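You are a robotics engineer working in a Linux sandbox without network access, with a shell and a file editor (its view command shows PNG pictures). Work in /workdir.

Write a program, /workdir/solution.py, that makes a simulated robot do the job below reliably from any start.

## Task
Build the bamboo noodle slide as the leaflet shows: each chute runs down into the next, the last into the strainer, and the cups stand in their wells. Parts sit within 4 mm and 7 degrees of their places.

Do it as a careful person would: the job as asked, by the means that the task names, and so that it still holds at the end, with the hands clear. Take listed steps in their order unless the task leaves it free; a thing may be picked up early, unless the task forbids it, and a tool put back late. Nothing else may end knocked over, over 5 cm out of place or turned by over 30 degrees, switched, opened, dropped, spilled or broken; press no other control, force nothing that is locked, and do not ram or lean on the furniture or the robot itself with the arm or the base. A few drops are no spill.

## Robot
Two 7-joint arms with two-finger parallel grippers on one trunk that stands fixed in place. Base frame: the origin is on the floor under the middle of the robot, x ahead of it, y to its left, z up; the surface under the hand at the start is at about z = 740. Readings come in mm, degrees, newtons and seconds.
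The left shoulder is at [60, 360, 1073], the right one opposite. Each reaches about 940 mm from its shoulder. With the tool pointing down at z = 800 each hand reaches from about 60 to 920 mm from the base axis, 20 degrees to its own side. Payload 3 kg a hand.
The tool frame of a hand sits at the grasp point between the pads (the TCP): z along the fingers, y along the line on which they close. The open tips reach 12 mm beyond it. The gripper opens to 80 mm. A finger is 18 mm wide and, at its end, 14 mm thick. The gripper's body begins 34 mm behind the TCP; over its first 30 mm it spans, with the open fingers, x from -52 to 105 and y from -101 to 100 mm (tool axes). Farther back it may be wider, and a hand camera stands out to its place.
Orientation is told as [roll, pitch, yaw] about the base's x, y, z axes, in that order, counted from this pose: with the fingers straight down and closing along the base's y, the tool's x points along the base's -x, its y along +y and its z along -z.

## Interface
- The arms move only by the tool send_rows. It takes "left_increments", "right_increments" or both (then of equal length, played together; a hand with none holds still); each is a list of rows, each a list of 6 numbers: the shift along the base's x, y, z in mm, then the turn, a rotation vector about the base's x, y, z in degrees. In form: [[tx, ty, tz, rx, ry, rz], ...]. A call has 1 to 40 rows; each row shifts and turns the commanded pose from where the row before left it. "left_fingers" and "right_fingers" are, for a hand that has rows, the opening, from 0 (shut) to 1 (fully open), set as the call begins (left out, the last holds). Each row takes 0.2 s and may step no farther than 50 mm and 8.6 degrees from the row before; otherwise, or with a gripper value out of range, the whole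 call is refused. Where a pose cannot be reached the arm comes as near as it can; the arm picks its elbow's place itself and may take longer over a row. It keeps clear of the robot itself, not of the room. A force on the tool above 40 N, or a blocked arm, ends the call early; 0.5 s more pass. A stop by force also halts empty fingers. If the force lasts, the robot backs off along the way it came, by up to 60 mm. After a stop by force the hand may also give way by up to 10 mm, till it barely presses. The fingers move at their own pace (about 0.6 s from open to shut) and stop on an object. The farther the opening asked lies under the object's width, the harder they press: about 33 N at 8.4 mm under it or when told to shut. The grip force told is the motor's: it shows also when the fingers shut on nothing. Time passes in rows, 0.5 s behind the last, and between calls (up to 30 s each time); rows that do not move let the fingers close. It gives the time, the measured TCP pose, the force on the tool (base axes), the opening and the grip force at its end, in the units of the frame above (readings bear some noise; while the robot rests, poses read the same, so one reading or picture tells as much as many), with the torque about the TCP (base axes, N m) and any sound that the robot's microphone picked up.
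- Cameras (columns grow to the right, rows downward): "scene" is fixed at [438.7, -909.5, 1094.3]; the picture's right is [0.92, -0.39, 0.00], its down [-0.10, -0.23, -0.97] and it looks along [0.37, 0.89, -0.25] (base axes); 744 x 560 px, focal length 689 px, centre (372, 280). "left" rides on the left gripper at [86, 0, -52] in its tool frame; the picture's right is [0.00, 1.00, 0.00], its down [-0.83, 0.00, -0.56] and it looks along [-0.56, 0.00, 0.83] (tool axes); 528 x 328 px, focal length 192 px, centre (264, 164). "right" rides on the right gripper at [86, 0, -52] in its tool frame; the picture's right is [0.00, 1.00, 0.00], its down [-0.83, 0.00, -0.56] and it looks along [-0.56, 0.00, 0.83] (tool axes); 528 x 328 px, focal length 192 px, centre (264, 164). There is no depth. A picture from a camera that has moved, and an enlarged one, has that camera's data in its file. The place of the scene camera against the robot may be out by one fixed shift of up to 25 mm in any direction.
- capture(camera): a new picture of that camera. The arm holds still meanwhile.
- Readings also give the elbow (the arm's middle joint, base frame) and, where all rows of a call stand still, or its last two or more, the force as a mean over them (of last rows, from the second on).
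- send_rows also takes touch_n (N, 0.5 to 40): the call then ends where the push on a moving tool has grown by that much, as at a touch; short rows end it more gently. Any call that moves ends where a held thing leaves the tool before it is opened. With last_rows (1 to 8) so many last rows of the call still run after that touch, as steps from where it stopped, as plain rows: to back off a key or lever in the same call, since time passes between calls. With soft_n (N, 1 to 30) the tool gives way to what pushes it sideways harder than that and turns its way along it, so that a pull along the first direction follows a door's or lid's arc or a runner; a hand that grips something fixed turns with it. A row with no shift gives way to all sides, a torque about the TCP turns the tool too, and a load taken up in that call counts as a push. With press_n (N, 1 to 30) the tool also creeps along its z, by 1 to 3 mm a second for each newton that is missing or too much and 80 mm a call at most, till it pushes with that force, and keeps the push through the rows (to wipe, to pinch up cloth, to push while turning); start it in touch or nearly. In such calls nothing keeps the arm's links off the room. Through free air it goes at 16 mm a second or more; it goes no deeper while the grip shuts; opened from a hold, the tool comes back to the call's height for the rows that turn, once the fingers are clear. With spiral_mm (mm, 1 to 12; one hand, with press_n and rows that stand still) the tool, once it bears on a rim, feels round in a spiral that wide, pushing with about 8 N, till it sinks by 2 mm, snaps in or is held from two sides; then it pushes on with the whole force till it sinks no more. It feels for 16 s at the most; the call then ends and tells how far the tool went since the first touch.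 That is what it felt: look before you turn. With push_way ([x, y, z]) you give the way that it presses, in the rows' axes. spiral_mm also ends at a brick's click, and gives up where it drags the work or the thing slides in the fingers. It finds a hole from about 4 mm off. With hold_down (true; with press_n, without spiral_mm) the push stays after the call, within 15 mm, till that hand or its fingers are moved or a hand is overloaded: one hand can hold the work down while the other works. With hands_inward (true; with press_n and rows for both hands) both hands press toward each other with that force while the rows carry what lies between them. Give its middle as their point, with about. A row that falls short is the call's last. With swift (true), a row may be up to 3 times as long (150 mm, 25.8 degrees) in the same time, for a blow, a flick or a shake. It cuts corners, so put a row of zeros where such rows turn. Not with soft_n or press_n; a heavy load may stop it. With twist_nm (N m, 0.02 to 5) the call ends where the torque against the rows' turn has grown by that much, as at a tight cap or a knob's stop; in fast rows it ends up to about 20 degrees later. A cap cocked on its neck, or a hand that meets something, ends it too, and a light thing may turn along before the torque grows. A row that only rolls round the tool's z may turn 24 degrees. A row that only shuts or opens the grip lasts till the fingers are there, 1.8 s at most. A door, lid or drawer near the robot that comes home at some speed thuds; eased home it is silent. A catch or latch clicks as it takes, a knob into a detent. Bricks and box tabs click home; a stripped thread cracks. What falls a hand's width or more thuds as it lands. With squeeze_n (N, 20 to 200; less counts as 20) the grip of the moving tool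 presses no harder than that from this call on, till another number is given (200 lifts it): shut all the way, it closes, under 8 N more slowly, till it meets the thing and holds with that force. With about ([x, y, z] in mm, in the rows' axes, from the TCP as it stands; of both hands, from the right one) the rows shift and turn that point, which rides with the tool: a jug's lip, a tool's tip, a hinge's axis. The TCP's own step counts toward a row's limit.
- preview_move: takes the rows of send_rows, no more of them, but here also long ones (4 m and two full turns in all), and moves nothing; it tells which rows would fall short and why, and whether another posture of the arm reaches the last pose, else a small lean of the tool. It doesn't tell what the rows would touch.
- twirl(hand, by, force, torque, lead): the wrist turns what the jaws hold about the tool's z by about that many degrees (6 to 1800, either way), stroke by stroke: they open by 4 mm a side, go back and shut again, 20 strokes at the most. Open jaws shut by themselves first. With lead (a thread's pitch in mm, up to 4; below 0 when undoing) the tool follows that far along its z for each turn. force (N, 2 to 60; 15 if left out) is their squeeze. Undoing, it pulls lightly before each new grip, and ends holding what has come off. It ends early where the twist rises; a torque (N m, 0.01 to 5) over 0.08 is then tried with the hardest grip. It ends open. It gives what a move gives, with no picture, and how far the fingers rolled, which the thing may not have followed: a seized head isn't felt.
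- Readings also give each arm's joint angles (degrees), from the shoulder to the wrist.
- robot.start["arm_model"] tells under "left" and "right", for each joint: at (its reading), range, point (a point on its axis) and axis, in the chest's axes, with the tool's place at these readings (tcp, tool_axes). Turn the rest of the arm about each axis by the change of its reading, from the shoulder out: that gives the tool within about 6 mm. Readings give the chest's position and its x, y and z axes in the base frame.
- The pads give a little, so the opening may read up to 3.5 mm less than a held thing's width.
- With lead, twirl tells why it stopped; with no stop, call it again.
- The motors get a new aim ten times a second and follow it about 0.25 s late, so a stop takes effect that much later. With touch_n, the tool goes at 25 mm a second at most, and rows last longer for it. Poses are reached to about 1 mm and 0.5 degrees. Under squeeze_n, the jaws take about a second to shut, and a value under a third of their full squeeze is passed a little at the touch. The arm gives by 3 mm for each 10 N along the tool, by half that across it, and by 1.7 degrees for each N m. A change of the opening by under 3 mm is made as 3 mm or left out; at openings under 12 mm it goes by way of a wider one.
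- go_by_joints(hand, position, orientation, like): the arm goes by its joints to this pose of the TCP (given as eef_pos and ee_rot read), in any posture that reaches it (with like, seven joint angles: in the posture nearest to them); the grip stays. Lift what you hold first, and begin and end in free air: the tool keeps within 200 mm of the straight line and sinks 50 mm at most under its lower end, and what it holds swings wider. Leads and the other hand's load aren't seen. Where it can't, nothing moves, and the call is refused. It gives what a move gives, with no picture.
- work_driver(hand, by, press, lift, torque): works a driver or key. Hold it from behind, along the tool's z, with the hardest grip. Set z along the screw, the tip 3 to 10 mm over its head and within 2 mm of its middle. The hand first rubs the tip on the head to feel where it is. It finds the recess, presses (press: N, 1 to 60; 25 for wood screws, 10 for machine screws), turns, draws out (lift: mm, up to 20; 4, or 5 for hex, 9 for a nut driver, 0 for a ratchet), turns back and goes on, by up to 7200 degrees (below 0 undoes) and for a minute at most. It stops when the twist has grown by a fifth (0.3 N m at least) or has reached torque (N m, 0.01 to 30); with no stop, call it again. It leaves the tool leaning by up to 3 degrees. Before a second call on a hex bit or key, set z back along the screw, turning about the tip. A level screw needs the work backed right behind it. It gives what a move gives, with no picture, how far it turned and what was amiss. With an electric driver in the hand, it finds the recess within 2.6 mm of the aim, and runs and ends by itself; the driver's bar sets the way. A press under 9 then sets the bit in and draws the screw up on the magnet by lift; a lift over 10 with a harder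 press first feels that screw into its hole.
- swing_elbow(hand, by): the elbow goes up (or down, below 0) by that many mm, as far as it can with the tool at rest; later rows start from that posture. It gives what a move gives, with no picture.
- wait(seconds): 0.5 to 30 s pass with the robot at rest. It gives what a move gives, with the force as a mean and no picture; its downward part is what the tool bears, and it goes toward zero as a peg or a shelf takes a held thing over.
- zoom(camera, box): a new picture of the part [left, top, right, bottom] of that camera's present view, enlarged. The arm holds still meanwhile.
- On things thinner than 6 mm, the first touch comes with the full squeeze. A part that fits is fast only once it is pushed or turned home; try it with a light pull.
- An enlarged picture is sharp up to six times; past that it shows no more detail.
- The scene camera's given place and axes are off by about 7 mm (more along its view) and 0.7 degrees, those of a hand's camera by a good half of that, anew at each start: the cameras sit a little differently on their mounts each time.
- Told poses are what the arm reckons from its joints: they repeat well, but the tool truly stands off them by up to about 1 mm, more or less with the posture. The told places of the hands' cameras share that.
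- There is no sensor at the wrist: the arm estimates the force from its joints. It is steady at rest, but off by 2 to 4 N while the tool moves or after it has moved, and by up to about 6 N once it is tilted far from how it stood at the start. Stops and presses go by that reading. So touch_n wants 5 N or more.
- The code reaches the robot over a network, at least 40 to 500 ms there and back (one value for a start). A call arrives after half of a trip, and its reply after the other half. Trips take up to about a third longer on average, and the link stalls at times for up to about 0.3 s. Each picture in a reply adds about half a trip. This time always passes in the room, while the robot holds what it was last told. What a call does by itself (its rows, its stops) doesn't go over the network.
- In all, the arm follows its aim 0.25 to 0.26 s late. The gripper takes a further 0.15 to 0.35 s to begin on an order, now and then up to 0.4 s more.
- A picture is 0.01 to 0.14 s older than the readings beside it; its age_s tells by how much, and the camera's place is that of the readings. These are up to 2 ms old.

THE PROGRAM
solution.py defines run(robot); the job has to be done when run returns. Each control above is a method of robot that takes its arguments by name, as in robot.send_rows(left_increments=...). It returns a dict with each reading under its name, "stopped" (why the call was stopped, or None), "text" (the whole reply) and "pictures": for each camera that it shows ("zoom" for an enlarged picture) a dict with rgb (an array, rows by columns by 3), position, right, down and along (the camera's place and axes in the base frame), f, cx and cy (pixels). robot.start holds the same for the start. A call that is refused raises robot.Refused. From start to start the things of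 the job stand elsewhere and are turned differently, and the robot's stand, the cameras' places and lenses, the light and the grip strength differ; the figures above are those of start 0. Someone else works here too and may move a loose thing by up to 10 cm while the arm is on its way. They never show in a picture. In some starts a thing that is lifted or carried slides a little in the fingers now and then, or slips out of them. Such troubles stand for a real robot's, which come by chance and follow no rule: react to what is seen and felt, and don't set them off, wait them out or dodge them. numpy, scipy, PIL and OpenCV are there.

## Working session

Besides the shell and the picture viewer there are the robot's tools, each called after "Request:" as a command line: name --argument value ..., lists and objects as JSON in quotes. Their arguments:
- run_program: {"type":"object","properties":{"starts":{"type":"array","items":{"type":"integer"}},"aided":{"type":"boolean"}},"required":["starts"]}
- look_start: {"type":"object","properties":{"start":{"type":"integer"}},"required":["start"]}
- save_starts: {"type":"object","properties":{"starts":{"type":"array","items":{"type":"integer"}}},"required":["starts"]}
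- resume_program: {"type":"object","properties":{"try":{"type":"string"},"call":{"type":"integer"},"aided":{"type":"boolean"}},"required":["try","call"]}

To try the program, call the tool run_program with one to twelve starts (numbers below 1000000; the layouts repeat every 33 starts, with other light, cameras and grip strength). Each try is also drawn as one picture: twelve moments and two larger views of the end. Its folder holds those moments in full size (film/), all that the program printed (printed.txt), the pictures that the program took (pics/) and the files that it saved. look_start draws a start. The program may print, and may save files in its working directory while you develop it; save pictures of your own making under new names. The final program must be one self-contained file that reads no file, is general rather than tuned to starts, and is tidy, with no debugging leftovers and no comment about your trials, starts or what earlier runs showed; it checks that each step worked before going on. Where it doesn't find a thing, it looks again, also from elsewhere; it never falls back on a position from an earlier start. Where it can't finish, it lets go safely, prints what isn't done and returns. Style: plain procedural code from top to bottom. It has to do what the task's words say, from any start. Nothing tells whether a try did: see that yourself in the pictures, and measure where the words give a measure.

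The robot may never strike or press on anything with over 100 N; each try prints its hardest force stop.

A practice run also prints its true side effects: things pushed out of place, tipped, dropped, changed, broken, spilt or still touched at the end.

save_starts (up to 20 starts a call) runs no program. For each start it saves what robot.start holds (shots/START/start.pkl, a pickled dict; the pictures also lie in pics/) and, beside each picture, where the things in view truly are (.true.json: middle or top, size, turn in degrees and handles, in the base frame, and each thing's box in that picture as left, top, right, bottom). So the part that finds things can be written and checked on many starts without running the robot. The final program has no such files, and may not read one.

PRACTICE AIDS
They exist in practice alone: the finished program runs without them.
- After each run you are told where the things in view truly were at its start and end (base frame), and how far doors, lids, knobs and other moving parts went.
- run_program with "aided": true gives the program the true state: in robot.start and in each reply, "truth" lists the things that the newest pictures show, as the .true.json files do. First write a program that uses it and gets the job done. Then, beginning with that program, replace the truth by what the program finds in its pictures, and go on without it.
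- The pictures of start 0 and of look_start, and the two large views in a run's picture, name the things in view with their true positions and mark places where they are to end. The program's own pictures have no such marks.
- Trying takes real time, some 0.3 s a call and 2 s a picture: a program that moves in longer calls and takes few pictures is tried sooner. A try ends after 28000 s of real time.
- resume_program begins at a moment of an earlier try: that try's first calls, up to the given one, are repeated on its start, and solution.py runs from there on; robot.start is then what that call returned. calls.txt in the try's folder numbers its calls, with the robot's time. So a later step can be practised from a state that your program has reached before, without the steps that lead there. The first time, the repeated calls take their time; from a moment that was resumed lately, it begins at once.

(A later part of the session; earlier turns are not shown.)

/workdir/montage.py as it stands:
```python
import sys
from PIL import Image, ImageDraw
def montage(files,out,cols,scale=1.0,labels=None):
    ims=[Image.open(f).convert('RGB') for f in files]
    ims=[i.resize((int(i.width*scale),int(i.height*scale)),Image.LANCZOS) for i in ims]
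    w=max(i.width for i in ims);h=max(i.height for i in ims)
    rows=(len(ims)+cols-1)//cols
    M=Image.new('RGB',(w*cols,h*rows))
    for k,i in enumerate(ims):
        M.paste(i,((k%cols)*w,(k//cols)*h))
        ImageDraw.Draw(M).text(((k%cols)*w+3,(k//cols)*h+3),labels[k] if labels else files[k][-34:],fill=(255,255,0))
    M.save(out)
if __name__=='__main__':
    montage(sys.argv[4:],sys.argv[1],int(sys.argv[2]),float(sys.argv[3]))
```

View /tmp/m.png

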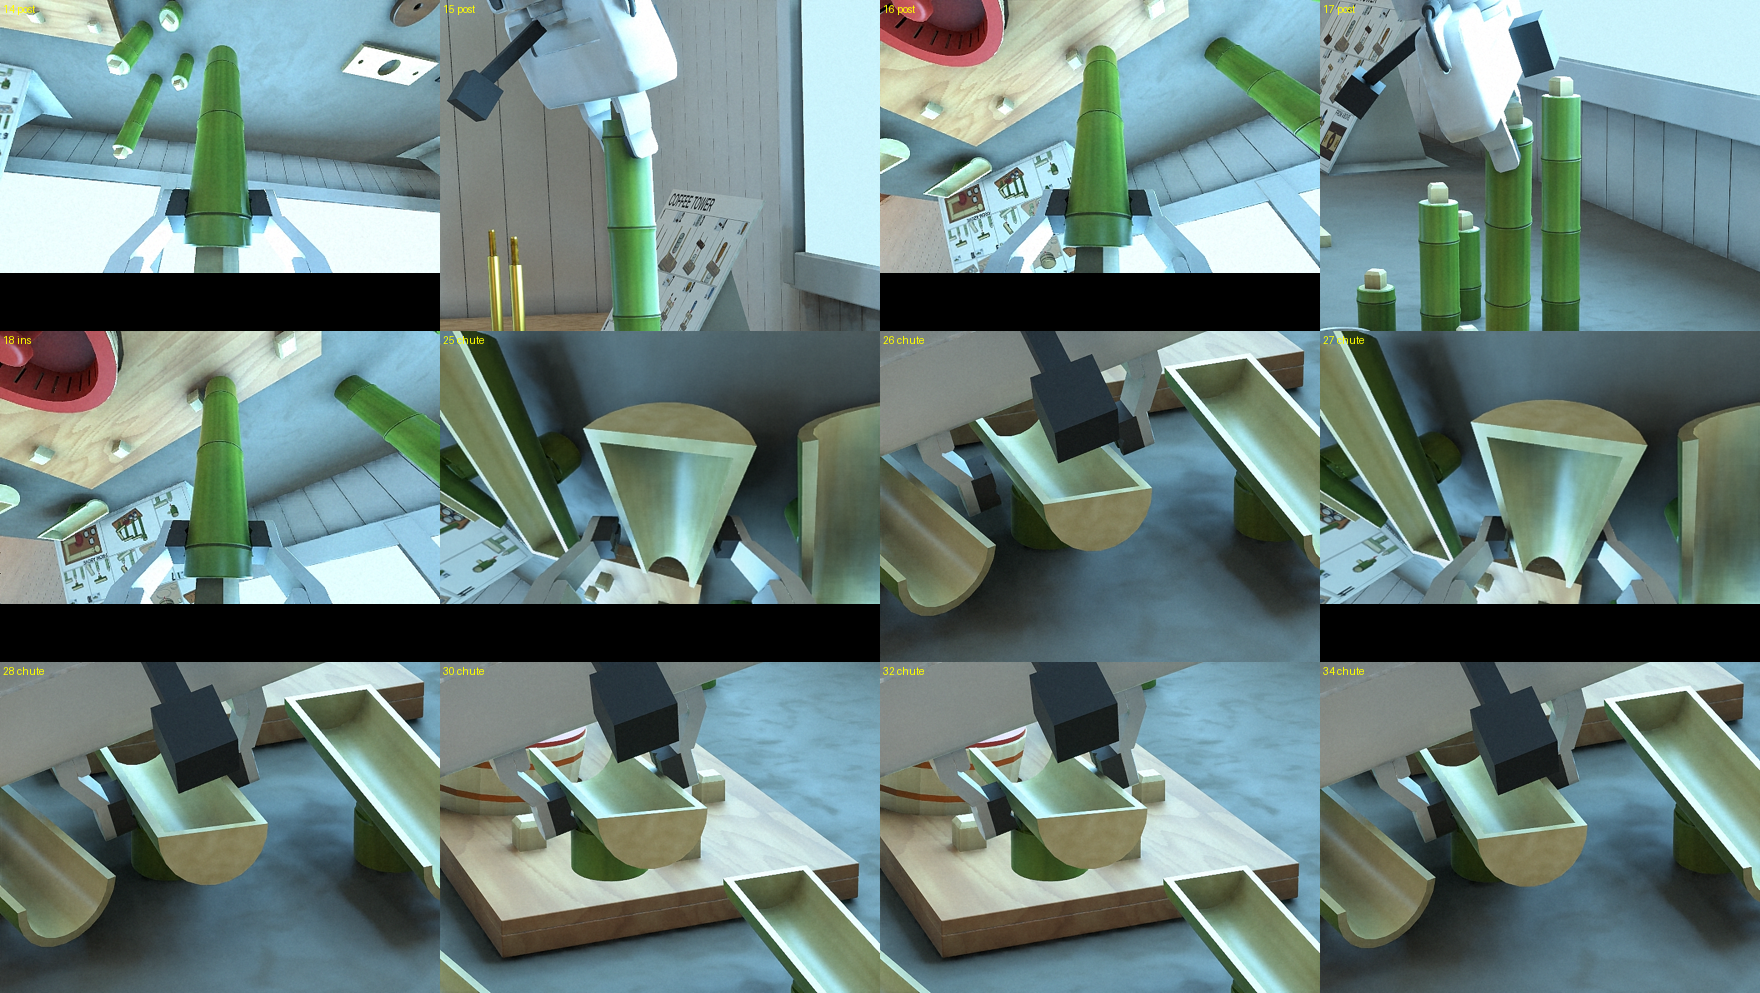

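View /tmp/m2.png

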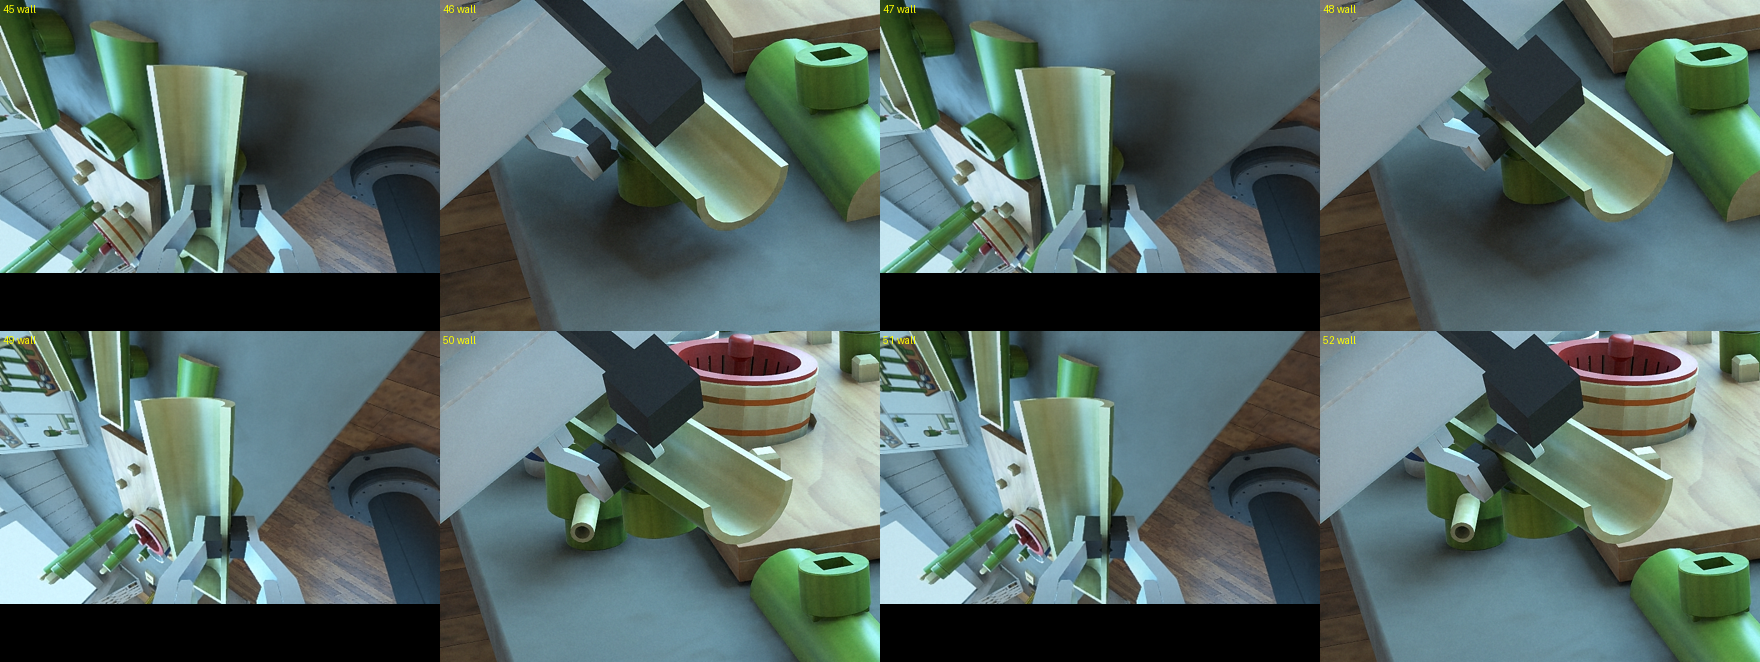

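```bash
cd /workdir && ls -la . src ex && cat src/a_geom.py
```

```text
.:
total 84
drwxr-xr-x  8 agent agent  4096 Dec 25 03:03 .
drwxr-xr-x 22 root  root   4096 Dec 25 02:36 ..
drwxr-xr-x  2 agent agent  4096 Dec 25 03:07 ex
-rw-r--r--  1 agent agent  2248 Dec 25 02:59 geo_x.npy
-rw-r--r--  1 agent agent  6423 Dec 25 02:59 geofit.py
-rw-r--r--  1 agent agent   897 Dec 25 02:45 lay.py
-rw-r--r--  1 agent agent   678 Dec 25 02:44 montage.py
drwxr-xr-x  2 agent agent  4096 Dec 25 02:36 pics
-rw-r--r--  1 agent agent  4543 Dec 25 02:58 pmodels.py
drwxr-xr-x 15 agent agent  4096 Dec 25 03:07 runs
drwxr-xr-x 22 agent agent  4096 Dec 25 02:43 shots
-rw-r--r--  1 agent agent   442 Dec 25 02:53 showlog.py
-rw-r--r--  1 agent agent 10032 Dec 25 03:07 solution.py
drwxr-xr-x  2 agent agent  4096 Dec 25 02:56 src
drwxr-xr-x  3 agent agent  4096 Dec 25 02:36 start0
-rw-r--r--  1 agent agent   703 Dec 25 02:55 tri.py

ex:
total 36
drwxr-xr-x 2 agent agent 4096 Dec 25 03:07 .
drwxr-xr-x 8 agent agent 4096 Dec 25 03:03 ..
-rw-r--r-- 1 agent agent 1832 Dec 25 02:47 base.py
-rw-r--r-- 1 agent agent 7017 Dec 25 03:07 base2.py
-rw-r--r-- 1 agent agent 1401 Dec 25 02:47 e1.py
-rw-r--r-- 1 agent agent 3017 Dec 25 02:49 e2.py
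-rw-r--r-- 1 agent agent  693 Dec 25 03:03 e3.py
-rw-r--r-- 1 agent agent 3015 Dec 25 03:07 e4.py

src:
total 16
drwxr-xr-x 2 agent agent 4096 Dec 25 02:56 .
drwxr-xr-x 8 agent agent 4096 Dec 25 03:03 ..
-rw-r--r-- 1 agent agent 4641 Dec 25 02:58 a_geom.py
ANY, BRIGHT, DARK, GREEN, RED, BLUE, WARM = range(7)
TINTS = np.array([[0, 0, 0], [1, 1, 1], [-1, -1, -1], [-0.5, 1, -0.5], [1, -0.5, -0.5], [-0.7, -0.3, 1], [1, 0, -1]])

# ---------------------------------------------------------------- poses and shapes

def turn(vector):
    """Rotation matrix of a rotation vector in degrees."""
    return Rotation.from_rotvec(np.radians(np.asarray(vector, float))).as_matrix()


def turn_of(matrix):
    return np.degrees(Rotation.from_matrix(matrix[:3, :3]).as_rotvec())


def frame(place=(0, 0, 0), axes=None):
    pose = np.eye(4)
    pose[:3, 3] = place
    if axes is not None:
        pose[:3, :3] = axes
    return pose


def upright(x, y, z, yaw=0.0):
    return frame((x, y, z), turn((0, 0, yaw)))


def inverse(pose):
    return frame(-pose[:3, :3].T @ pose[:3, 3], pose[:3, :3].T)


def carry(pose, points):
    return np.asarray(points, float) @ pose[:3, :3].T + pose[:3, 3]


def shifted(pose, shift):
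    return frame(pose[:3, 3] + shift, pose[:3, :3])


def nudged(pose, step):
    """The pose shifted by step[:3] and turned about its own origin by step[3:]."""
    return frame(pose[:3, 3] + step[:3], turn(step[3:]) @ pose[:3, :3])


def difference(pose, origin):
    return np.r_[pose[:3, 3] - origin[:3, 3], turn_of(pose[:3, :3] @ origin[:3, :3].T)]


def yaw_of(pose):
    return np.degrees(np.arctan2(pose[1, 0], pose[0, 0]))


def lean_of(pose):
    return np.degrees(np.arccos(np.clip(pose[2, 2], -1, 1)))


def unit(vectors):
    vectors = np.asarray(vectors, float)
    return vectors / np.maximum(np.linalg.norm(vectors, axis=-1, keepdims=True), 1e-9)


def ring(radius, z, count=24, first=0.0, last=360.0):
    angles = np.radians(np.linspace(first, last, count, endpoint=last - first < 360))
    return np.c_[radius * np.cos(angles), radius * np.sin(angles), np.full(count, float(z))]


def rectangle(half_x, half_y, z):
    return np.array([[half_x, half_y, z], [-half_x, half_y, z], [-half_x, -half_y, z], [half_x, -half_y, z]], float)


def block(xs, ys, zs):
    return np.array([[x, y, z] for x in xs for y in ys for z in zs], float)


def solid(*corners):
    """A convex body, kept as its corners and its bounding planes."""
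    corners = np.vstack(corners)
    hull = ConvexHull(corners)
    planes = hull.equations[np.unique(hull.equations.round(3), axis=0, return_index=True)[1]]
    corners = corners[hull.vertices]
    middle = (corners.min(0) + corners.max(0)) / 2
    return dict(corners=corners, planes=planes, middle=middle, radius=np.linalg.norm(corners - middle, axis=1).max())


def line(a, b, count, tint=ANY, toward=(0, 0, 0), margin=0.08):
    """Edge samples: rows of point, direction, a way into the face beside it, and that face's tint."""
    a, b = np.asarray(a, float), np.asarray(b, float)
    share = np.linspace(margin, 1 - margin, count)[:, None]
    return np.c_[a + share * (b - a), np.tile(np.r_[unit(b - a), toward, tint], (count, 1))]


def outline(corners, count, tint=ANY, margin=0.2):
    return np.vstack([line(a, b, count, tint, unit(corners.mean(0) - (a + b) / 2), margin)
                      for a, b in zip(corners, np.roll(corners, -1, 0))])


def circle(radius, z, count, tint=ANY, outward=0.0, upward=0.0, first=0.0, last=360.0):
    points = ring(radius, z, count, first, last)
    along = unit(np.cross((0, 0, 1), points))
    return np.c_[points, along, outward * np.cross(along, (0, 0, 1)) + (0, 0, upward), np.full(count, tint)]


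def placed(pose, edges):
    axes = pose[:3, :3].T
    return np.c_[carry(pose, edges[:, :3]), edges[:, 3:6] @ axes, edges[:, 6:9] @ axes, edges[:, 9]]


def barrel(r0, z0, r1, z1, count, tint=ANY, pose=None, half=False):
    """A round wall, whose outline depends on where it is seen from."""
    return dict(r0=r0, z0=z0, r1=r1, z1=z1, count=count, tint=tint, half=half,
                pose=np.eye(4) if pose is None else pose)


def barrel_edges(wall, eye):
    eye = carry(inverse(wall["pose"]), eye)
    radius = wall["r0"] + (wall["r1"] - wall["r0"]) * (eye[2] - wall["z0"]) / (wall["z1"] - wall["z0"])
    ratio = radius / max(np.hypot(eye[0], eye[1]), 1e-6)
    edges, seen = [], []
    for side in (1, -1):
        angle = np.arctan2(eye[1], eye[0]) + side * np.arccos(np.clip(ratio, -1, 1))
        c, s = np.cos(angle), np.sin(angle)
        edges.append(line((wall["r0"] * c, wall["r0"] * s, wall["z0"]), (wall["r1"] * c, wall["r1"] * s, wall["z1"]),
                          wall["count"], wall["tint"], (-c, -s, 0)))
        seen += [abs(ratio) < 0.95 and not (wall["half"] and c < 0.12)] * wall["count"]
    return placed(wall["pose"], np.vstack(edges)), np.array(seen)
```

```bash
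cd /workdir && cat pmodels.py && cat geofit.py && cat ex/base2.py && cat lay.py
```

```text
import numpy as np
from scipy.spatial import ConvexHull
from scipy.spatial.transform import Rotation
exec(open('src/a_geom.py').read())
G=dict(pw=7.5,pc=2.5,ph=16.,pz=3.5,
 bx=190.,by=98.5,bh=22.,p1x=96,p1y=-57.5,p2x=144,p2y=15.5,p3x=67,p3y=63.5,p4x=-53,p4y=60,p5x=-152,p5y=60,
 tx=3,ty=-44,tr=47.5,w1x=-83,w1y=-60.5,w2x=-152,w2y=-60.5,w3x=-118,w3y=-.5,wr=23.5,
 pr=16.8,prt=15.,
 cr=27.,cri=24.,cr0=21.,ch=48.,cb0=11.,cb1=36.,
 ur=49.5,uri=45.5,ur0=45.,uh=44.,
 sr=49.5,sri=39.,sh=35.,sth=2.,sr0=33.,sr1=40.,skr=8.,sk0=38.,sk1=50.,
 kR=22.,kRi=18.5,ka=-70.,kb=70.,kz=41.5,ks=7.,kr=17.,kh=20.,kw=4.,
 oR=26.,oRi=22.5,o0=20.,o1=66.,orr=17.,opr=5.5,opz=32.,ops=10.,opl=54.)
def peg(g,z,solids=True):
    w,c,h,pz=g['pw'],g['pc'],g['ph'],g['pz']
    a,b,t=rectangle(w,w,z),rectangle(w,w,z+h-pz),rectangle(w-c,w-c,z+h)
    e=[outline(a,3),outline(b,3),outline(t,3,BRIGHT)]+[line(p,q,3,margin=.2) for p,q in zip(a,b)]+[line(p,q,1,margin=.5) for p,q in zip(b,t)]
    return np.vstack(e),np.vstack([a,b,t])
def board(g):
    z=g['bh']; top=rectangle(g['bx'],g['by'],z); bot=rectangle(g['bx'],g['by'],0)
    e=[outline(top,24,WARM,.03)]+[line(p,q,3,margin=.2) for p,q in zip(top,bot)]; s=[np.vstack([top,bot])]
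    pe,pv=peg(g,z)
    for k in '12345':
        T=upright(g['p%sx'%k],g['p%sy'%k],0); e.append(placed(T,pe)); s.append(carry(T,pv))
    e.append(placed(upright(g['tx'],g['ty'],0),circle(g['tr'],z,48,BRIGHT,1)))
    for k in '123': e.append(placed(upright(g['w%sx'%k],g['w%sy'%k],0),circle(g['wr'],z,24,BRIGHT,1)))
    return dict(edges=np.vstack(e),walls=[],clouds=s)
def post(g,H):
    z=H-g['ph']; pe,pv=peg(g,z); r=g['pr']
    return dict(edges=np.vstack([pe,circle(r,0,32,GREEN,0,1),circle(g['prt'],z,32,BRIGHT,-1)]),walls=[barrel(r,0,r,z,int(z/6),GREEN)],clouds=[np.vstack([ring(r,0),ring(r,z)]),pv])
def cup(g):
    f=lambda z:g['cr0']+(g['cr']-g['cr0'])*z/g['ch']
    return dict(edges=np.vstack([circle(g['cr'],g['ch'],40,BRIGHT,-1),circle(g['cri'],g['ch'],40,BRIGHT,1),circle(g['cr0'],0,32),circle(f(g['cb0']),g['cb0'],32,DARK,0,1),circle(f(g['cb1']),g['cb1'],32,DARK,0,-1)]),
      walls=[barrel(g['cr0'],0,g['cr'],g['ch'],8)],clouds=[np.vstack([ring(g['cr0'],0),ring(g['cr'],g['ch'])])])
def tub(g):
    return dict(edges=np.vstack([circle(g['ur'],g['uh'],60,BRIGHT,-1),circle(g['uri'],g['uh'],60,BRIGHT,1),circle(g['ur0'],0,48,WARM,0,1)]),
      walls=[barrel(g['ur0'],0,g['ur'],g['uh'],8,WARM)],clouds=[np.vstack([ring(g['ur0'],0),ring(g['ur'],g['uh'])])])
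def strainer(g):
    z=g['sh']-g['sth']
    return dict(edges=np.vstack([circle(g['sr'],g['sh'],60),circle(g['sri'],g['sh'],60,BRIGHT,1),circle(g['sr0'],0,48,RED,0,1)]),
      walls=[barrel(g['sr0'],0,g['sr1'],z,8,RED),barrel(g['skr'],g['sk0'],g['skr'],g['sk1']-2,4)],clouds=[np.vstack([ring(g['sr0'],0),ring(g['sr1'],z)]),np.vstack([ring(g['sr'],z),ring(g['sr'],g['sh'])]),np.vstack([ring(g['skr'],g['sk0']),ring(g['skr'],g['sk1'])])])
def chute(g):
    T=frame((0,0,g['kz']),turn((0,90+g['ks'],0)))   # z along the run, x down
    R,Ri,a,b,w=g['kR'],g['kRi'],g['ka'],g['kb'],g['kw']
    e=[line((0,s*R,a),(0,s*R,b),16,BRIGHT,(0,-s,0),.04) for s in (1,-1)]+[line((0,s*Ri,a+w),(0,s*Ri,b),16,BRIGHT,(0,s,0),.04) for s in (1,-1)]
    e+=[line((0,-R,a),(0,R,a),8,BRIGHT,(0,0,1)),line((0,-Ri,a+w),(0,Ri,a+w),8,BRIGHT,(0,0,-1)),circle(R,a,14,WARM,-1,0,-80,80),circle(R,b,14,ANY,0,0,-80,80),circle(Ri,b,14,BRIGHT,0,-1,-80,80)]
    e+=[line((0,s*R,b),(0,s*Ri,b),1,BRIGHT,(0,0,-1),.5) for s in (1,-1)]
    return dict(edges=np.vstack([placed(T,np.vstack(e)),circle(g['kr'],0,32,GREEN,0,1)]),walls=[barrel(R,a,R,b,16,GREEN,T,True),barrel(g['kr'],0,g['kr'],g['kh'],5,GREEN)],
      clouds=[carry(T,np.vstack([ring(R,a,13,-90,90),ring(R,b,13,-90,90)])),np.vstack([ring(g['kr'],0),ring(g['kr'],g['kh'])])])
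def spout(g):
    T=frame((0,0,g['opz']),turn((0,90+g['ops'],0)))
    R=g['oR']
    return dict(edges=np.vstack([circle(R,g['o1'],40,BRIGHT,-1),circle(g['oRi'],g['o1'],40,BRIGHT,1),circle(R,g['o0'],40,GREEN,0,1),circle(g['orr'],0,32,GREEN,0,1),placed(T,circle(g['opr'],g['opl'],12,BRIGHT,0,-1))]),
      walls=[barrel(R,g['o0'],R,g['o1'],8,GREEN),barrel(g['orr'],0,g['orr'],g['o0'],4,GREEN),barrel(g['opr'],28,g['opr'],g['opl'],8,BRIGHT,T)],
      clouds=[np.vstack([ring(R,g['o0']),ring(R,g['o1'])]),np.vstack([ring(g['orr'],0),ring(g['orr'],g['o0'])]),carry(T,np.vstack([ring(g['opr'],20,12),ring(g['opr'],g['opl'],12)]))])
MK=dict(board=board,cup=cup,tub=tub,strainer=strainer,chute=chute,spout=spout)
for i in range(5): MK['post%d'%(i+1)]=(lambda g,H=58+43*i:post(g,H))
import pickle,cv2,sys,json
from pmodels import *
from PIL import Image
from montage import montage
from lay import truth
NM={'noodle slide board':'board','shortest bamboo post':'post1','short bamboo post':'post2','medium bamboo post':'post3','tall bamboo post':'post4','tallest bamboo post':'post5','bamboo chute':'chute','bamboo water spout':'spout','wooden tub':'tub','red strainer':'strainer','dipping cup':'cup'}
objs=[]
for t in truth(0):
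    k=NM[t['name']]; T=upright(*t['centre'][:2],740,t['yaw'])
    if k=='spout': T=T@frame((-14,0,0))
    objs.append([k,T])
views=[]
def add(e,camname):
    c=list(e[1]['pictures'].values())[0]
    A=np.c_[c['right'],c['down'],c['along']]; u,_,vt=np.linalg.svd(A)
    views.append(dict(rgb=c['rgb'],T=frame(c['position'],u@vt),f=c['f'],cx=c['cx'],cy=c['cy'],cam=camname,tag=e[0]))
for r,rng in (('003',[]),('004',range(2,14)),('005',range(38))):
    if r=='003':
        for n in ('008','009','010','012','013'):
            c=json.load(open(f'runs/003_start0/pics/{n}_zoom.json')); c['rgb']=np.array(Image.open(f'runs/003_start0/pics/{n}_zoom.png').convert('RGB'))
            add(('s',{'pictures':{'z':c}}),2)
        continue
    L=pickle.load(open(f'runs/{r}_start0/log.pkl','rb'))
    for i in rng:
        if 'zoom' in L[i][1]['pictures']: add(L[i],0 if (r=='004' or i<20) else 1)
shots={}
for v in views: v['shot']=shots.setdefault(tuple(v['T'][:3,3].round(1)),len(shots)); v['img']=cv2.GaussianBlur(v['rgb'].astype(np.float32),(0,0),1.0)
keys=list(G); nG=len(keys)
x=np.zeros(nG+18+6*len(shots)+3*len(objs)+1)
sig=np.r_[np.full(nG,3.),[3,3,3,.4,.4,.4]*2,[15,15,15,.7,.7,.7],[.4,.4,.4,.08,.08,.08]*len(shots),[.5,.5,.5]*len(objs),.3]
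for k in ('bx','by'): sig[keys.index(k)]=.3
for k in ('ch','uh','o1'): sig[keys.index(k)]=.2
oS=nG+18; oO=oS+6*len(shots)
if len(sys.argv)>1: x=np.load('geo_x.npy')
def state(x):
    g={k:G[k]+x[i] for i,k in enumerate(keys)}
    return g
def campose(x,v):
    c=x[nG+6*v['cam']:][:6]; s=x[oS+6*v['shot']:][:6]
    return nudged(v['T'],s)@frame(c[:3],turn(c[3:]))
def objpose(x,j):
    d=x[oO+3*j:][:3]; return nudged(objs[j][1],np.r_[d[0],d[1],x[-1],0,0,d[2]])
def samples(m,T,eye):
    e=[m['edges']];s=[np.ones(len(e[0]),bool)]
    for w in m['walls']:
        a,b=barrel_edges(w,carry(inverse(T),eye)); e.append(a); s.append(b)
    return placed(T,np.vstack(e)),np.concatenate(s)
def proj(v,C,P):
    q=carry(inverse(C),P); return q[:,:2]/q[:,2:]*v['f']+[v['cx']-.5,v['cy']-.5],q[:,2]
def hidden(P,eye,sol):
    h=np.zeros(len(P),bool)
    for T,s in sol:
        Ti=inverse(T); p=carry(Ti,P); e=carry(Ti,eye)
        a=p@s['planes'][:,:3].T+s['planes'][:,3]+.25; b=s['planes'][:,:3]@e+s['planes'][:,3]+.25
        with np.errstate(all='ignore'):
            t=a/(a-b)
        lo=np.where(a>0,np.where(b>0,2,t),0).max(1); hi=np.where((b>0)&(a<=0),t,1).min(1)
        h|=lo<hi
    return h
def measure(v,uv,n,L,pol):
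    t=np.c_[-n[:,1],n[:,0]]; o=np.arange(-L-1,L+2); prof=0
    for s in (-1.5,0,1.5):
        p=(uv+s*t)[:,None]+o[None,:,None]*n[:,None]
        prof=prof+cv2.remap(v['img'],p[...,0].astype(np.float32),p[...,1].astype(np.float32),cv2.INTER_LINEAR,borderMode=cv2.BORDER_REPLICATE)/3
    dg=(prof[:,2:]-prof[:,:-2])/2; g=np.linalg.norm(dg,axis=2); lg=np.log(prof+10); lg=lg[:,2:]-lg[:,:-2]; gate=((lg*pol[:,None]).sum(2)>=0)
    pk=np.zeros_like(g); pk[:,1:-1]=np.where((g[:,1:-1]>=g[:,2:])&(g[:,1:-1]>=g[:,:-2]),g[:,1:-1],0); pk*=gate
    k=(np.sqrt(pk)*np.exp(-.5*(o[1:-1]/(L*.5))**2)).argmax(1).clip(1,2*L-1); i=np.arange(len(uv))
    a,b,c=g[i,k-1],g[i,k],g[i,k+1]
    return o[1:-1][k]+.5*(a-c)/np.minimum(a-2*b+c,-1e-6),pk[i,k]
def draw(x,out,sel):
    g=state(x); M={k:f(g) for k,f in MK.items()}
    sol=[(objpose(x,j),solid(c)) for j,(k,_) in enumerate(objs) for c in M[k]['clouds']]
    fs=[]
    for i in sel:
        v=views[i]; C=campose(x,v); im=v['rgb'].copy()
        for j,(k,_) in enumerate(objs):
            E,ok=samples(M[k],objpose(x,j),C[:3,3]); uv,z=proj(v,C,E[:,:3]); ok&=(z>10)&~hidden(E[:,:3],C[:3,3],sol)
            for p in uv[ok&(abs(uv)<2000).all(1)]: cv2.circle(im,(int(p[0]*8),int(p[1]*8)),10,(255,0,255),-1,cv2.LINE_AA,3)
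        Image.fromarray(im).save(f'/tmp/g{i}.png'); fs.append(f'/tmp/g{i}.png')
    montage(fs,out,3,1)
if __name__=='__main__':
  for it,Lmm in enumerate([10,10,8,8,6,6,4,4,3,3,3,3,2,2,2,1.5,1.5,1,1] if len(sys.argv)==1 else [float(a) for a in sys.argv[1:]]):
    g=state(x); M={k:f(g) for k,f in MK.items()}
    dM=[]
    for k in keys:
        g2=dict(g); g2[k]+=.01; dM.append({n:f(g2) for n,f in MK.items()})
    sol=[(objpose(x,j),solid(c)) for j,(k,_) in enumerate(objs) for c in M[k]['clouds']]
    sg=sig.copy()
    if Lmm>3: sg[:nG]=.003
    H=np.diag(1/sg**2); b=-x/sg**2; rs=[]
    for v in views:
        C=campose(x,v); eye=C[:3,3]; h,w=v['rgb'].shape[:2]
        for j,(k,_) in enumerate(objs):
            T=objpose(x,j); E,ok=samples(M[k],T,eye); uv,z=proj(v,C,E[:,:3])
            ok&=(z>10)&(uv>4).all(1)&(uv<[w-5,h-5]).all(1)
            if ok.sum()<8: continue
            ok[ok]=~hidden(E[ok,:3],eye,sol)
            if ok.sum()<8: continue
            E=E[ok];uv=uv[ok];z=z[ok]
            t=unit(proj(v,C,E[:,:3]+.1*E[:,3:6])[0]-uv); n=np.c_[-t[:,1],t[:,0]]; pol=TINTS[E[:,9].astype(int)]*np.sign(((proj(v,C,E[:,:3]+.1*E[:,6:9])[0]-uv)*n).sum(1))[:,None]
            s=v['f']/np.median(z); d,st=measure(v,uv,n,int(max(3,Lmm*s)),pol)
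            J=np.zeros((len(uv),len(x)))
            for i,kk in enumerate(keys):
                E2=samples(dM[i][k],T,eye)[0]
                if len(E2)==len(ok): J[:,i]=((proj(v,C,E2[ok,:3])[0]-uv)*n).sum(1)/.01
            for i in list(range(nG+6*v['cam'],nG+6*v['cam']+6))+list(range(oS+6*v['shot'],oS+6*v['shot']+6))+list(range(oO+3*j,oO+3*j+3))+[len(x)-1]:
                x2=x.copy(); x2[i]+=.01
                J[:,i]=((proj(v,campose(x2,v),carry(objpose(x2,j)@inverse(T),E[:,:3]))[0]-uv)*n).sum(1)/.01
            sc=max(.7,Lmm*s*.35); wt=(st>3)/(1+(d/sc)**2)**2/max(sc,1.5)**2
            H+=J.T@(J*wt[:,None]); b+=J.T@(wt*d); rs+=list(d[st>3])
    x+=np.linalg.solve(H,b); print(it,len(rs),np.median(np.abs(rs)).round(2),flush=True)
  np.save('geo_x.npy',x)
  print({k:round(float(v),2) for k,v in state(x).items()}); print(x[nG:oS].reshape(3,6).round(2)); print(x[oS:oO].reshape(-1,6).std(0).round(2)); print(x[oO:-1].reshape(-1,3).round(1).tolist(),x[-1])
  draw(x,"/tmp/m2.png",[4,34,9])
import numpy as np, pickle, time
from scipy.spatial import ConvexHull
from scipy.spatial.transform import Rotation
ANY, BRIGHT, DARK, GREEN, RED, BLUE, WARM = range(7)
TINTS = np.array([[0, 0, 0], [1, 1, 1], [-1, -1, -1], [-0.5, 1, -0.5], [1, -0.5, -0.5], [-0.7, -0.3, 1], [1, 0, -1]])

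# ---------------------------------------------------------------- poses and shapes

def turn(vector):
    """Rotation matrix of a rotation vector in degrees."""
    return Rotation.from_rotvec(np.radians(np.asarray(vector, float))).as_matrix()


def turn_of(matrix):
    return np.degrees(Rotation.from_matrix(matrix[:3, :3]).as_rotvec())


def frame(place=(0, 0, 0), axes=None):
    pose = np.eye(4)
    pose[:3, 3] = place
    if axes is not None:
        pose[:3, :3] = axes
    return pose


def upright(x, y, z, yaw=0.0):
    return frame((x, y, z), turn((0, 0, yaw)))


def inverse(pose):
    return frame(-pose[:3, :3].T @ pose[:3, 3], pose[:3, :3].T)


def carry(pose, points):
    return np.asarray(points, float) @ pose[:3, :3].T + pose[:3, 3]


def shifted(pose, shift):
    return frame(pose[:3, 3] + shift, pose[:3, :3])


def nudged(pose, step):
    """The pose shifted by step[:3] and turned about its own origin by step[3:]."""
    return frame(pose[:3, 3] + step[:3], turn(step[3:]) @ pose[:3, :3])


def difference(pose, origin):
    return np.r_[pose[:3, 3] - origin[:3, 3], turn_of(pose[:3, :3] @ origin[:3, :3].T)]


def yaw_of(pose):
    return np.degrees(np.arctan2(pose[1, 0], pose[0, 0]))


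def lean_of(pose):
    return np.degrees(np.arccos(np.clip(pose[2, 2], -1, 1)))


def unit(vectors):
    vectors = np.asarray(vectors, float)
    return vectors / np.maximum(np.linalg.norm(vectors, axis=-1, keepdims=True), 1e-9)


def ring(radius, z, count=24, first=0.0, last=360.0):
    angles = np.radians(np.linspace(first, last, count, endpoint=last - first < 360))
    return np.c_[radius * np.cos(angles), radius * np.sin(angles), np.full(count, float(z))]


def rectangle(half_x, half_y, z):
    return np.array([[half_x, half_y, z], [-half_x, half_y, z], [-half_x, -half_y, z], [half_x, -half_y, z]], float)


def block(xs, ys, zs):
    return np.array([[x, y, z] for x in xs for y in ys for z in zs], float)


def solid(*corners):
    """A convex body, kept as its corners and its bounding planes."""
    corners = np.vstack(corners)
    hull = ConvexHull(corners)
    planes = hull.equations[np.unique(hull.equations.round(3), axis=0, return_index=True)[1]]
    corners = corners[hull.vertices]
    middle = (corners.min(0) + corners.max(0)) / 2
    return dict(corners=corners, planes=planes, middle=middle, radius=np.linalg.norm(corners - middle, axis=1).max())


def line(a, b, count, tint=ANY, toward=(0, 0, 0), margin=0.08):
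    """Edge samples: rows of point, direction, a way into the face beside it, and that face's tint."""
    a, b = np.asarray(a, float), np.asarray(b, float)
    share = np.linspace(margin, 1 - margin, count)[:, None]
    return np.c_[a + share * (b - a), np.tile(np.r_[unit(b - a), toward, tint], (count, 1))]


def outline(corners, count, tint=ANY, margin=0.2):
    return np.vstack([line(a, b, count, tint, unit(corners.mean(0) - (a + b) / 2), margin)
                      for a, b in zip(corners, np.roll(corners, -1, 0))])


def circle(radius, z, count, tint=ANY, outward=0.0, upward=0.0, first=0.0, last=360.0):
    points = ring(radius, z, count, first, last)
    along = unit(np.cross((0, 0, 1), points))
    return np.c_[points, along, outward * np.cross(along, (0, 0, 1)) + (0, 0, upward), np.full(count, tint)]


def placed(pose, edges):
    axes = pose[:3, :3].T
    return np.c_[carry(pose, edges[:, :3]), edges[:, 3:6] @ axes, edges[:, 6:9] @ axes, edges[:, 9]]


def barrel(r0, z0, r1, z1, count, tint=ANY, pose=None, half=False):
    """A round wall, whose outline depends on where it is seen from."""
    return dict(r0=r0, z0=z0, r1=r1, z1=z1, count=count, tint=tint, half=half,
                pose=np.eye(4) if pose is None else pose)


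def barrel_edges(wall, eye):
    eye = carry(inverse(wall["pose"]), eye)
    radius = wall["r0"] + (wall["r1"] - wall["r0"]) * (eye[2] - wall["z0"]) / (wall["z1"] - wall["z0"])
    ratio = radius / max(np.hypot(eye[0], eye[1]), 1e-6)
    edges, seen = [], []
    for side in (1, -1):
        angle = np.arctan2(eye[1], eye[0]) + side * np.arccos(np.clip(ratio, -1, 1))
        c, s = np.cos(angle), np.sin(angle)
        edges.append(line((wall["r0"] * c, wall["r0"] * s, wall["z0"]), (wall["r1"] * c, wall["r1"] * s, wall["z1"]),
                          wall["count"], wall["tint"], (-c, -s, 0)))
        seen += [abs(ratio) < 0.95 and not (wall["half"] and c < 0.12)] * wall["count"]
    return placed(wall["pose"], np.vstack(edges)), np.array(seen)
R0=np.diag([-1.,1,-1])
LOG=[]; CMD={}
class S: pass
def P(q): return frame(q[:3],turn((q[4],-q[3],0))@turn((0,0,q[5]))@R0)   # x,y,z,leanx,leany,spin
def meas(h): return frame(S.r[h+'_eef_pos'],Rotation.from_euler('xyz',S.r[h+'_ee_rot'],degrees=True).as_matrix()@R0)
def init(robot):
    S.r=robot.start; S.robot=robot
    for h in ('left','right'): CMD[h]=np.r_[S.r[h+'_eef_pos'],0,0,0.]
def go(step=40,quiet=False,opt={},**tg):
    n=1
    for h,q in tg.items():
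        d=np.array(q,float)-CMD[h]; n=max(n,int(np.ceil(max(np.linalg.norm(d[:3])/step,np.linalg.norm(d[3:])/7.5))))
    rows={}
    for h,q in tg.items():
        ps=[P(CMD[h]+(np.array(q,float)-CMD[h])*k/n) for k in range(n+1)]
        rows[h]=[difference(b,a).tolist() for a,b in zip(ps,ps[1:])]; CMD[h]=np.array(q,float)
    for i in range(0,n,40):
        S.r=r=S.robot.send_rows(**{h+'_increments':v[i:i+40] for h,v in rows.items()},**opt)
    for h in tg:
        if not quiet: print(h[0],CMD[h].round(1).tolist(),'err',difference(meas(h),P(CMD[h])).round(1).tolist(),r['stopped'],'F',r[h+'_force'],'o',r[h+'_opening'],'t',r['time'])
    return r
def resync(h):
    CMD[h][:3]=S.r[h+'_eef_pos']
def fingers(h,mm,n=1,**kw):
    S.r=r=S.robot.send_rows(**{h+'_increments':[[0]*6]*n,h+'_fingers':mm/80},**kw)
    print(h[0],'fingers',mm,r[h+'_opening'],r[h+'_grasp_force'],r[h+'_force'],r[h+'_moment'],r['time'],'err',difference(meas(h),P(CMD[h])).round(1).tolist())
def snap(h,tag,box=None):
    r=S.robot.capture(camera=h) if box is None else S.robot.zoom(camera=h,box=[float(b) for b in box])
    LOG.append((tag,dict(r,camera=h),dict((k,v) for k,v in S.r.items() if k!='pictures')))
    return r
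def zoom_at(h,Pw,rad,tag):
    if h=='scene': c=S.robot.start['pictures']['scene']; C=frame(c['position'],np.c_[c['right'],c['down'],c['along']]); f=c['f']; W,H=744,560
    else: C=meas(h)@frame((86,0,-52),np.c_[(0,1,0),(-.827,0,-.563),(-.563,0,.827)]); f=192.2; W,H=528,328
    q=carry(inverse(C),Pw); u,v=q[:2]/q[2]*f+[W/2,H/2]; s=min(f*rad/q[2],H/2); a=s*W/H
    u=np.clip(u,a,W-a); v=np.clip(v,s,H-s)
    return snap(h,tag,[u-a,v-s,u+a,v+s])
def dump():
    pickle.dump(LOG,open('log.pkl','wb'))
_f=open('out.txt','w')
import builtins
def print(*a): builtins.print(*a,file=_f,flush=True)
import json,glob,pickle,sys
import numpy as np
def truth(s):
    T={}
    for c in ('scene','left','right'):
        for t in json.load(open(f'shots/{s}/pics/000_{c}.true.json'))['things']:
            T[(t['name'],tuple(t['centre']))]=t
    return list(T.values())
if __name__=='__main__':
  for s in range(20):
    T=truth(s)
    st=pickle.load(open(f'shots/{s}/start.pkl','rb'))
    print(s,len(T),'L',st['left_eef_pos'],'R',st['right_eef_pos'],'chest',st['chest position'],'cam',st['pictures']['scene']['position'],st['pictures']['scene']['f'],st['pictures']['left']['f'],st['pictures']['right']['f'])
    print('    ','; '.join(f"{t['name'].replace('bamboo ','').replace('noodle slide ','')} {int(t['centre'][0])},{int(t['centre'][1])},{int(t['centre'][2])} y{int(t['yaw'])}" for t in T))
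  print(set((t['name'],tuple(t['size']),tuple(t['foot_top_z'])) for s in range(20) for t in truth(s)))
```

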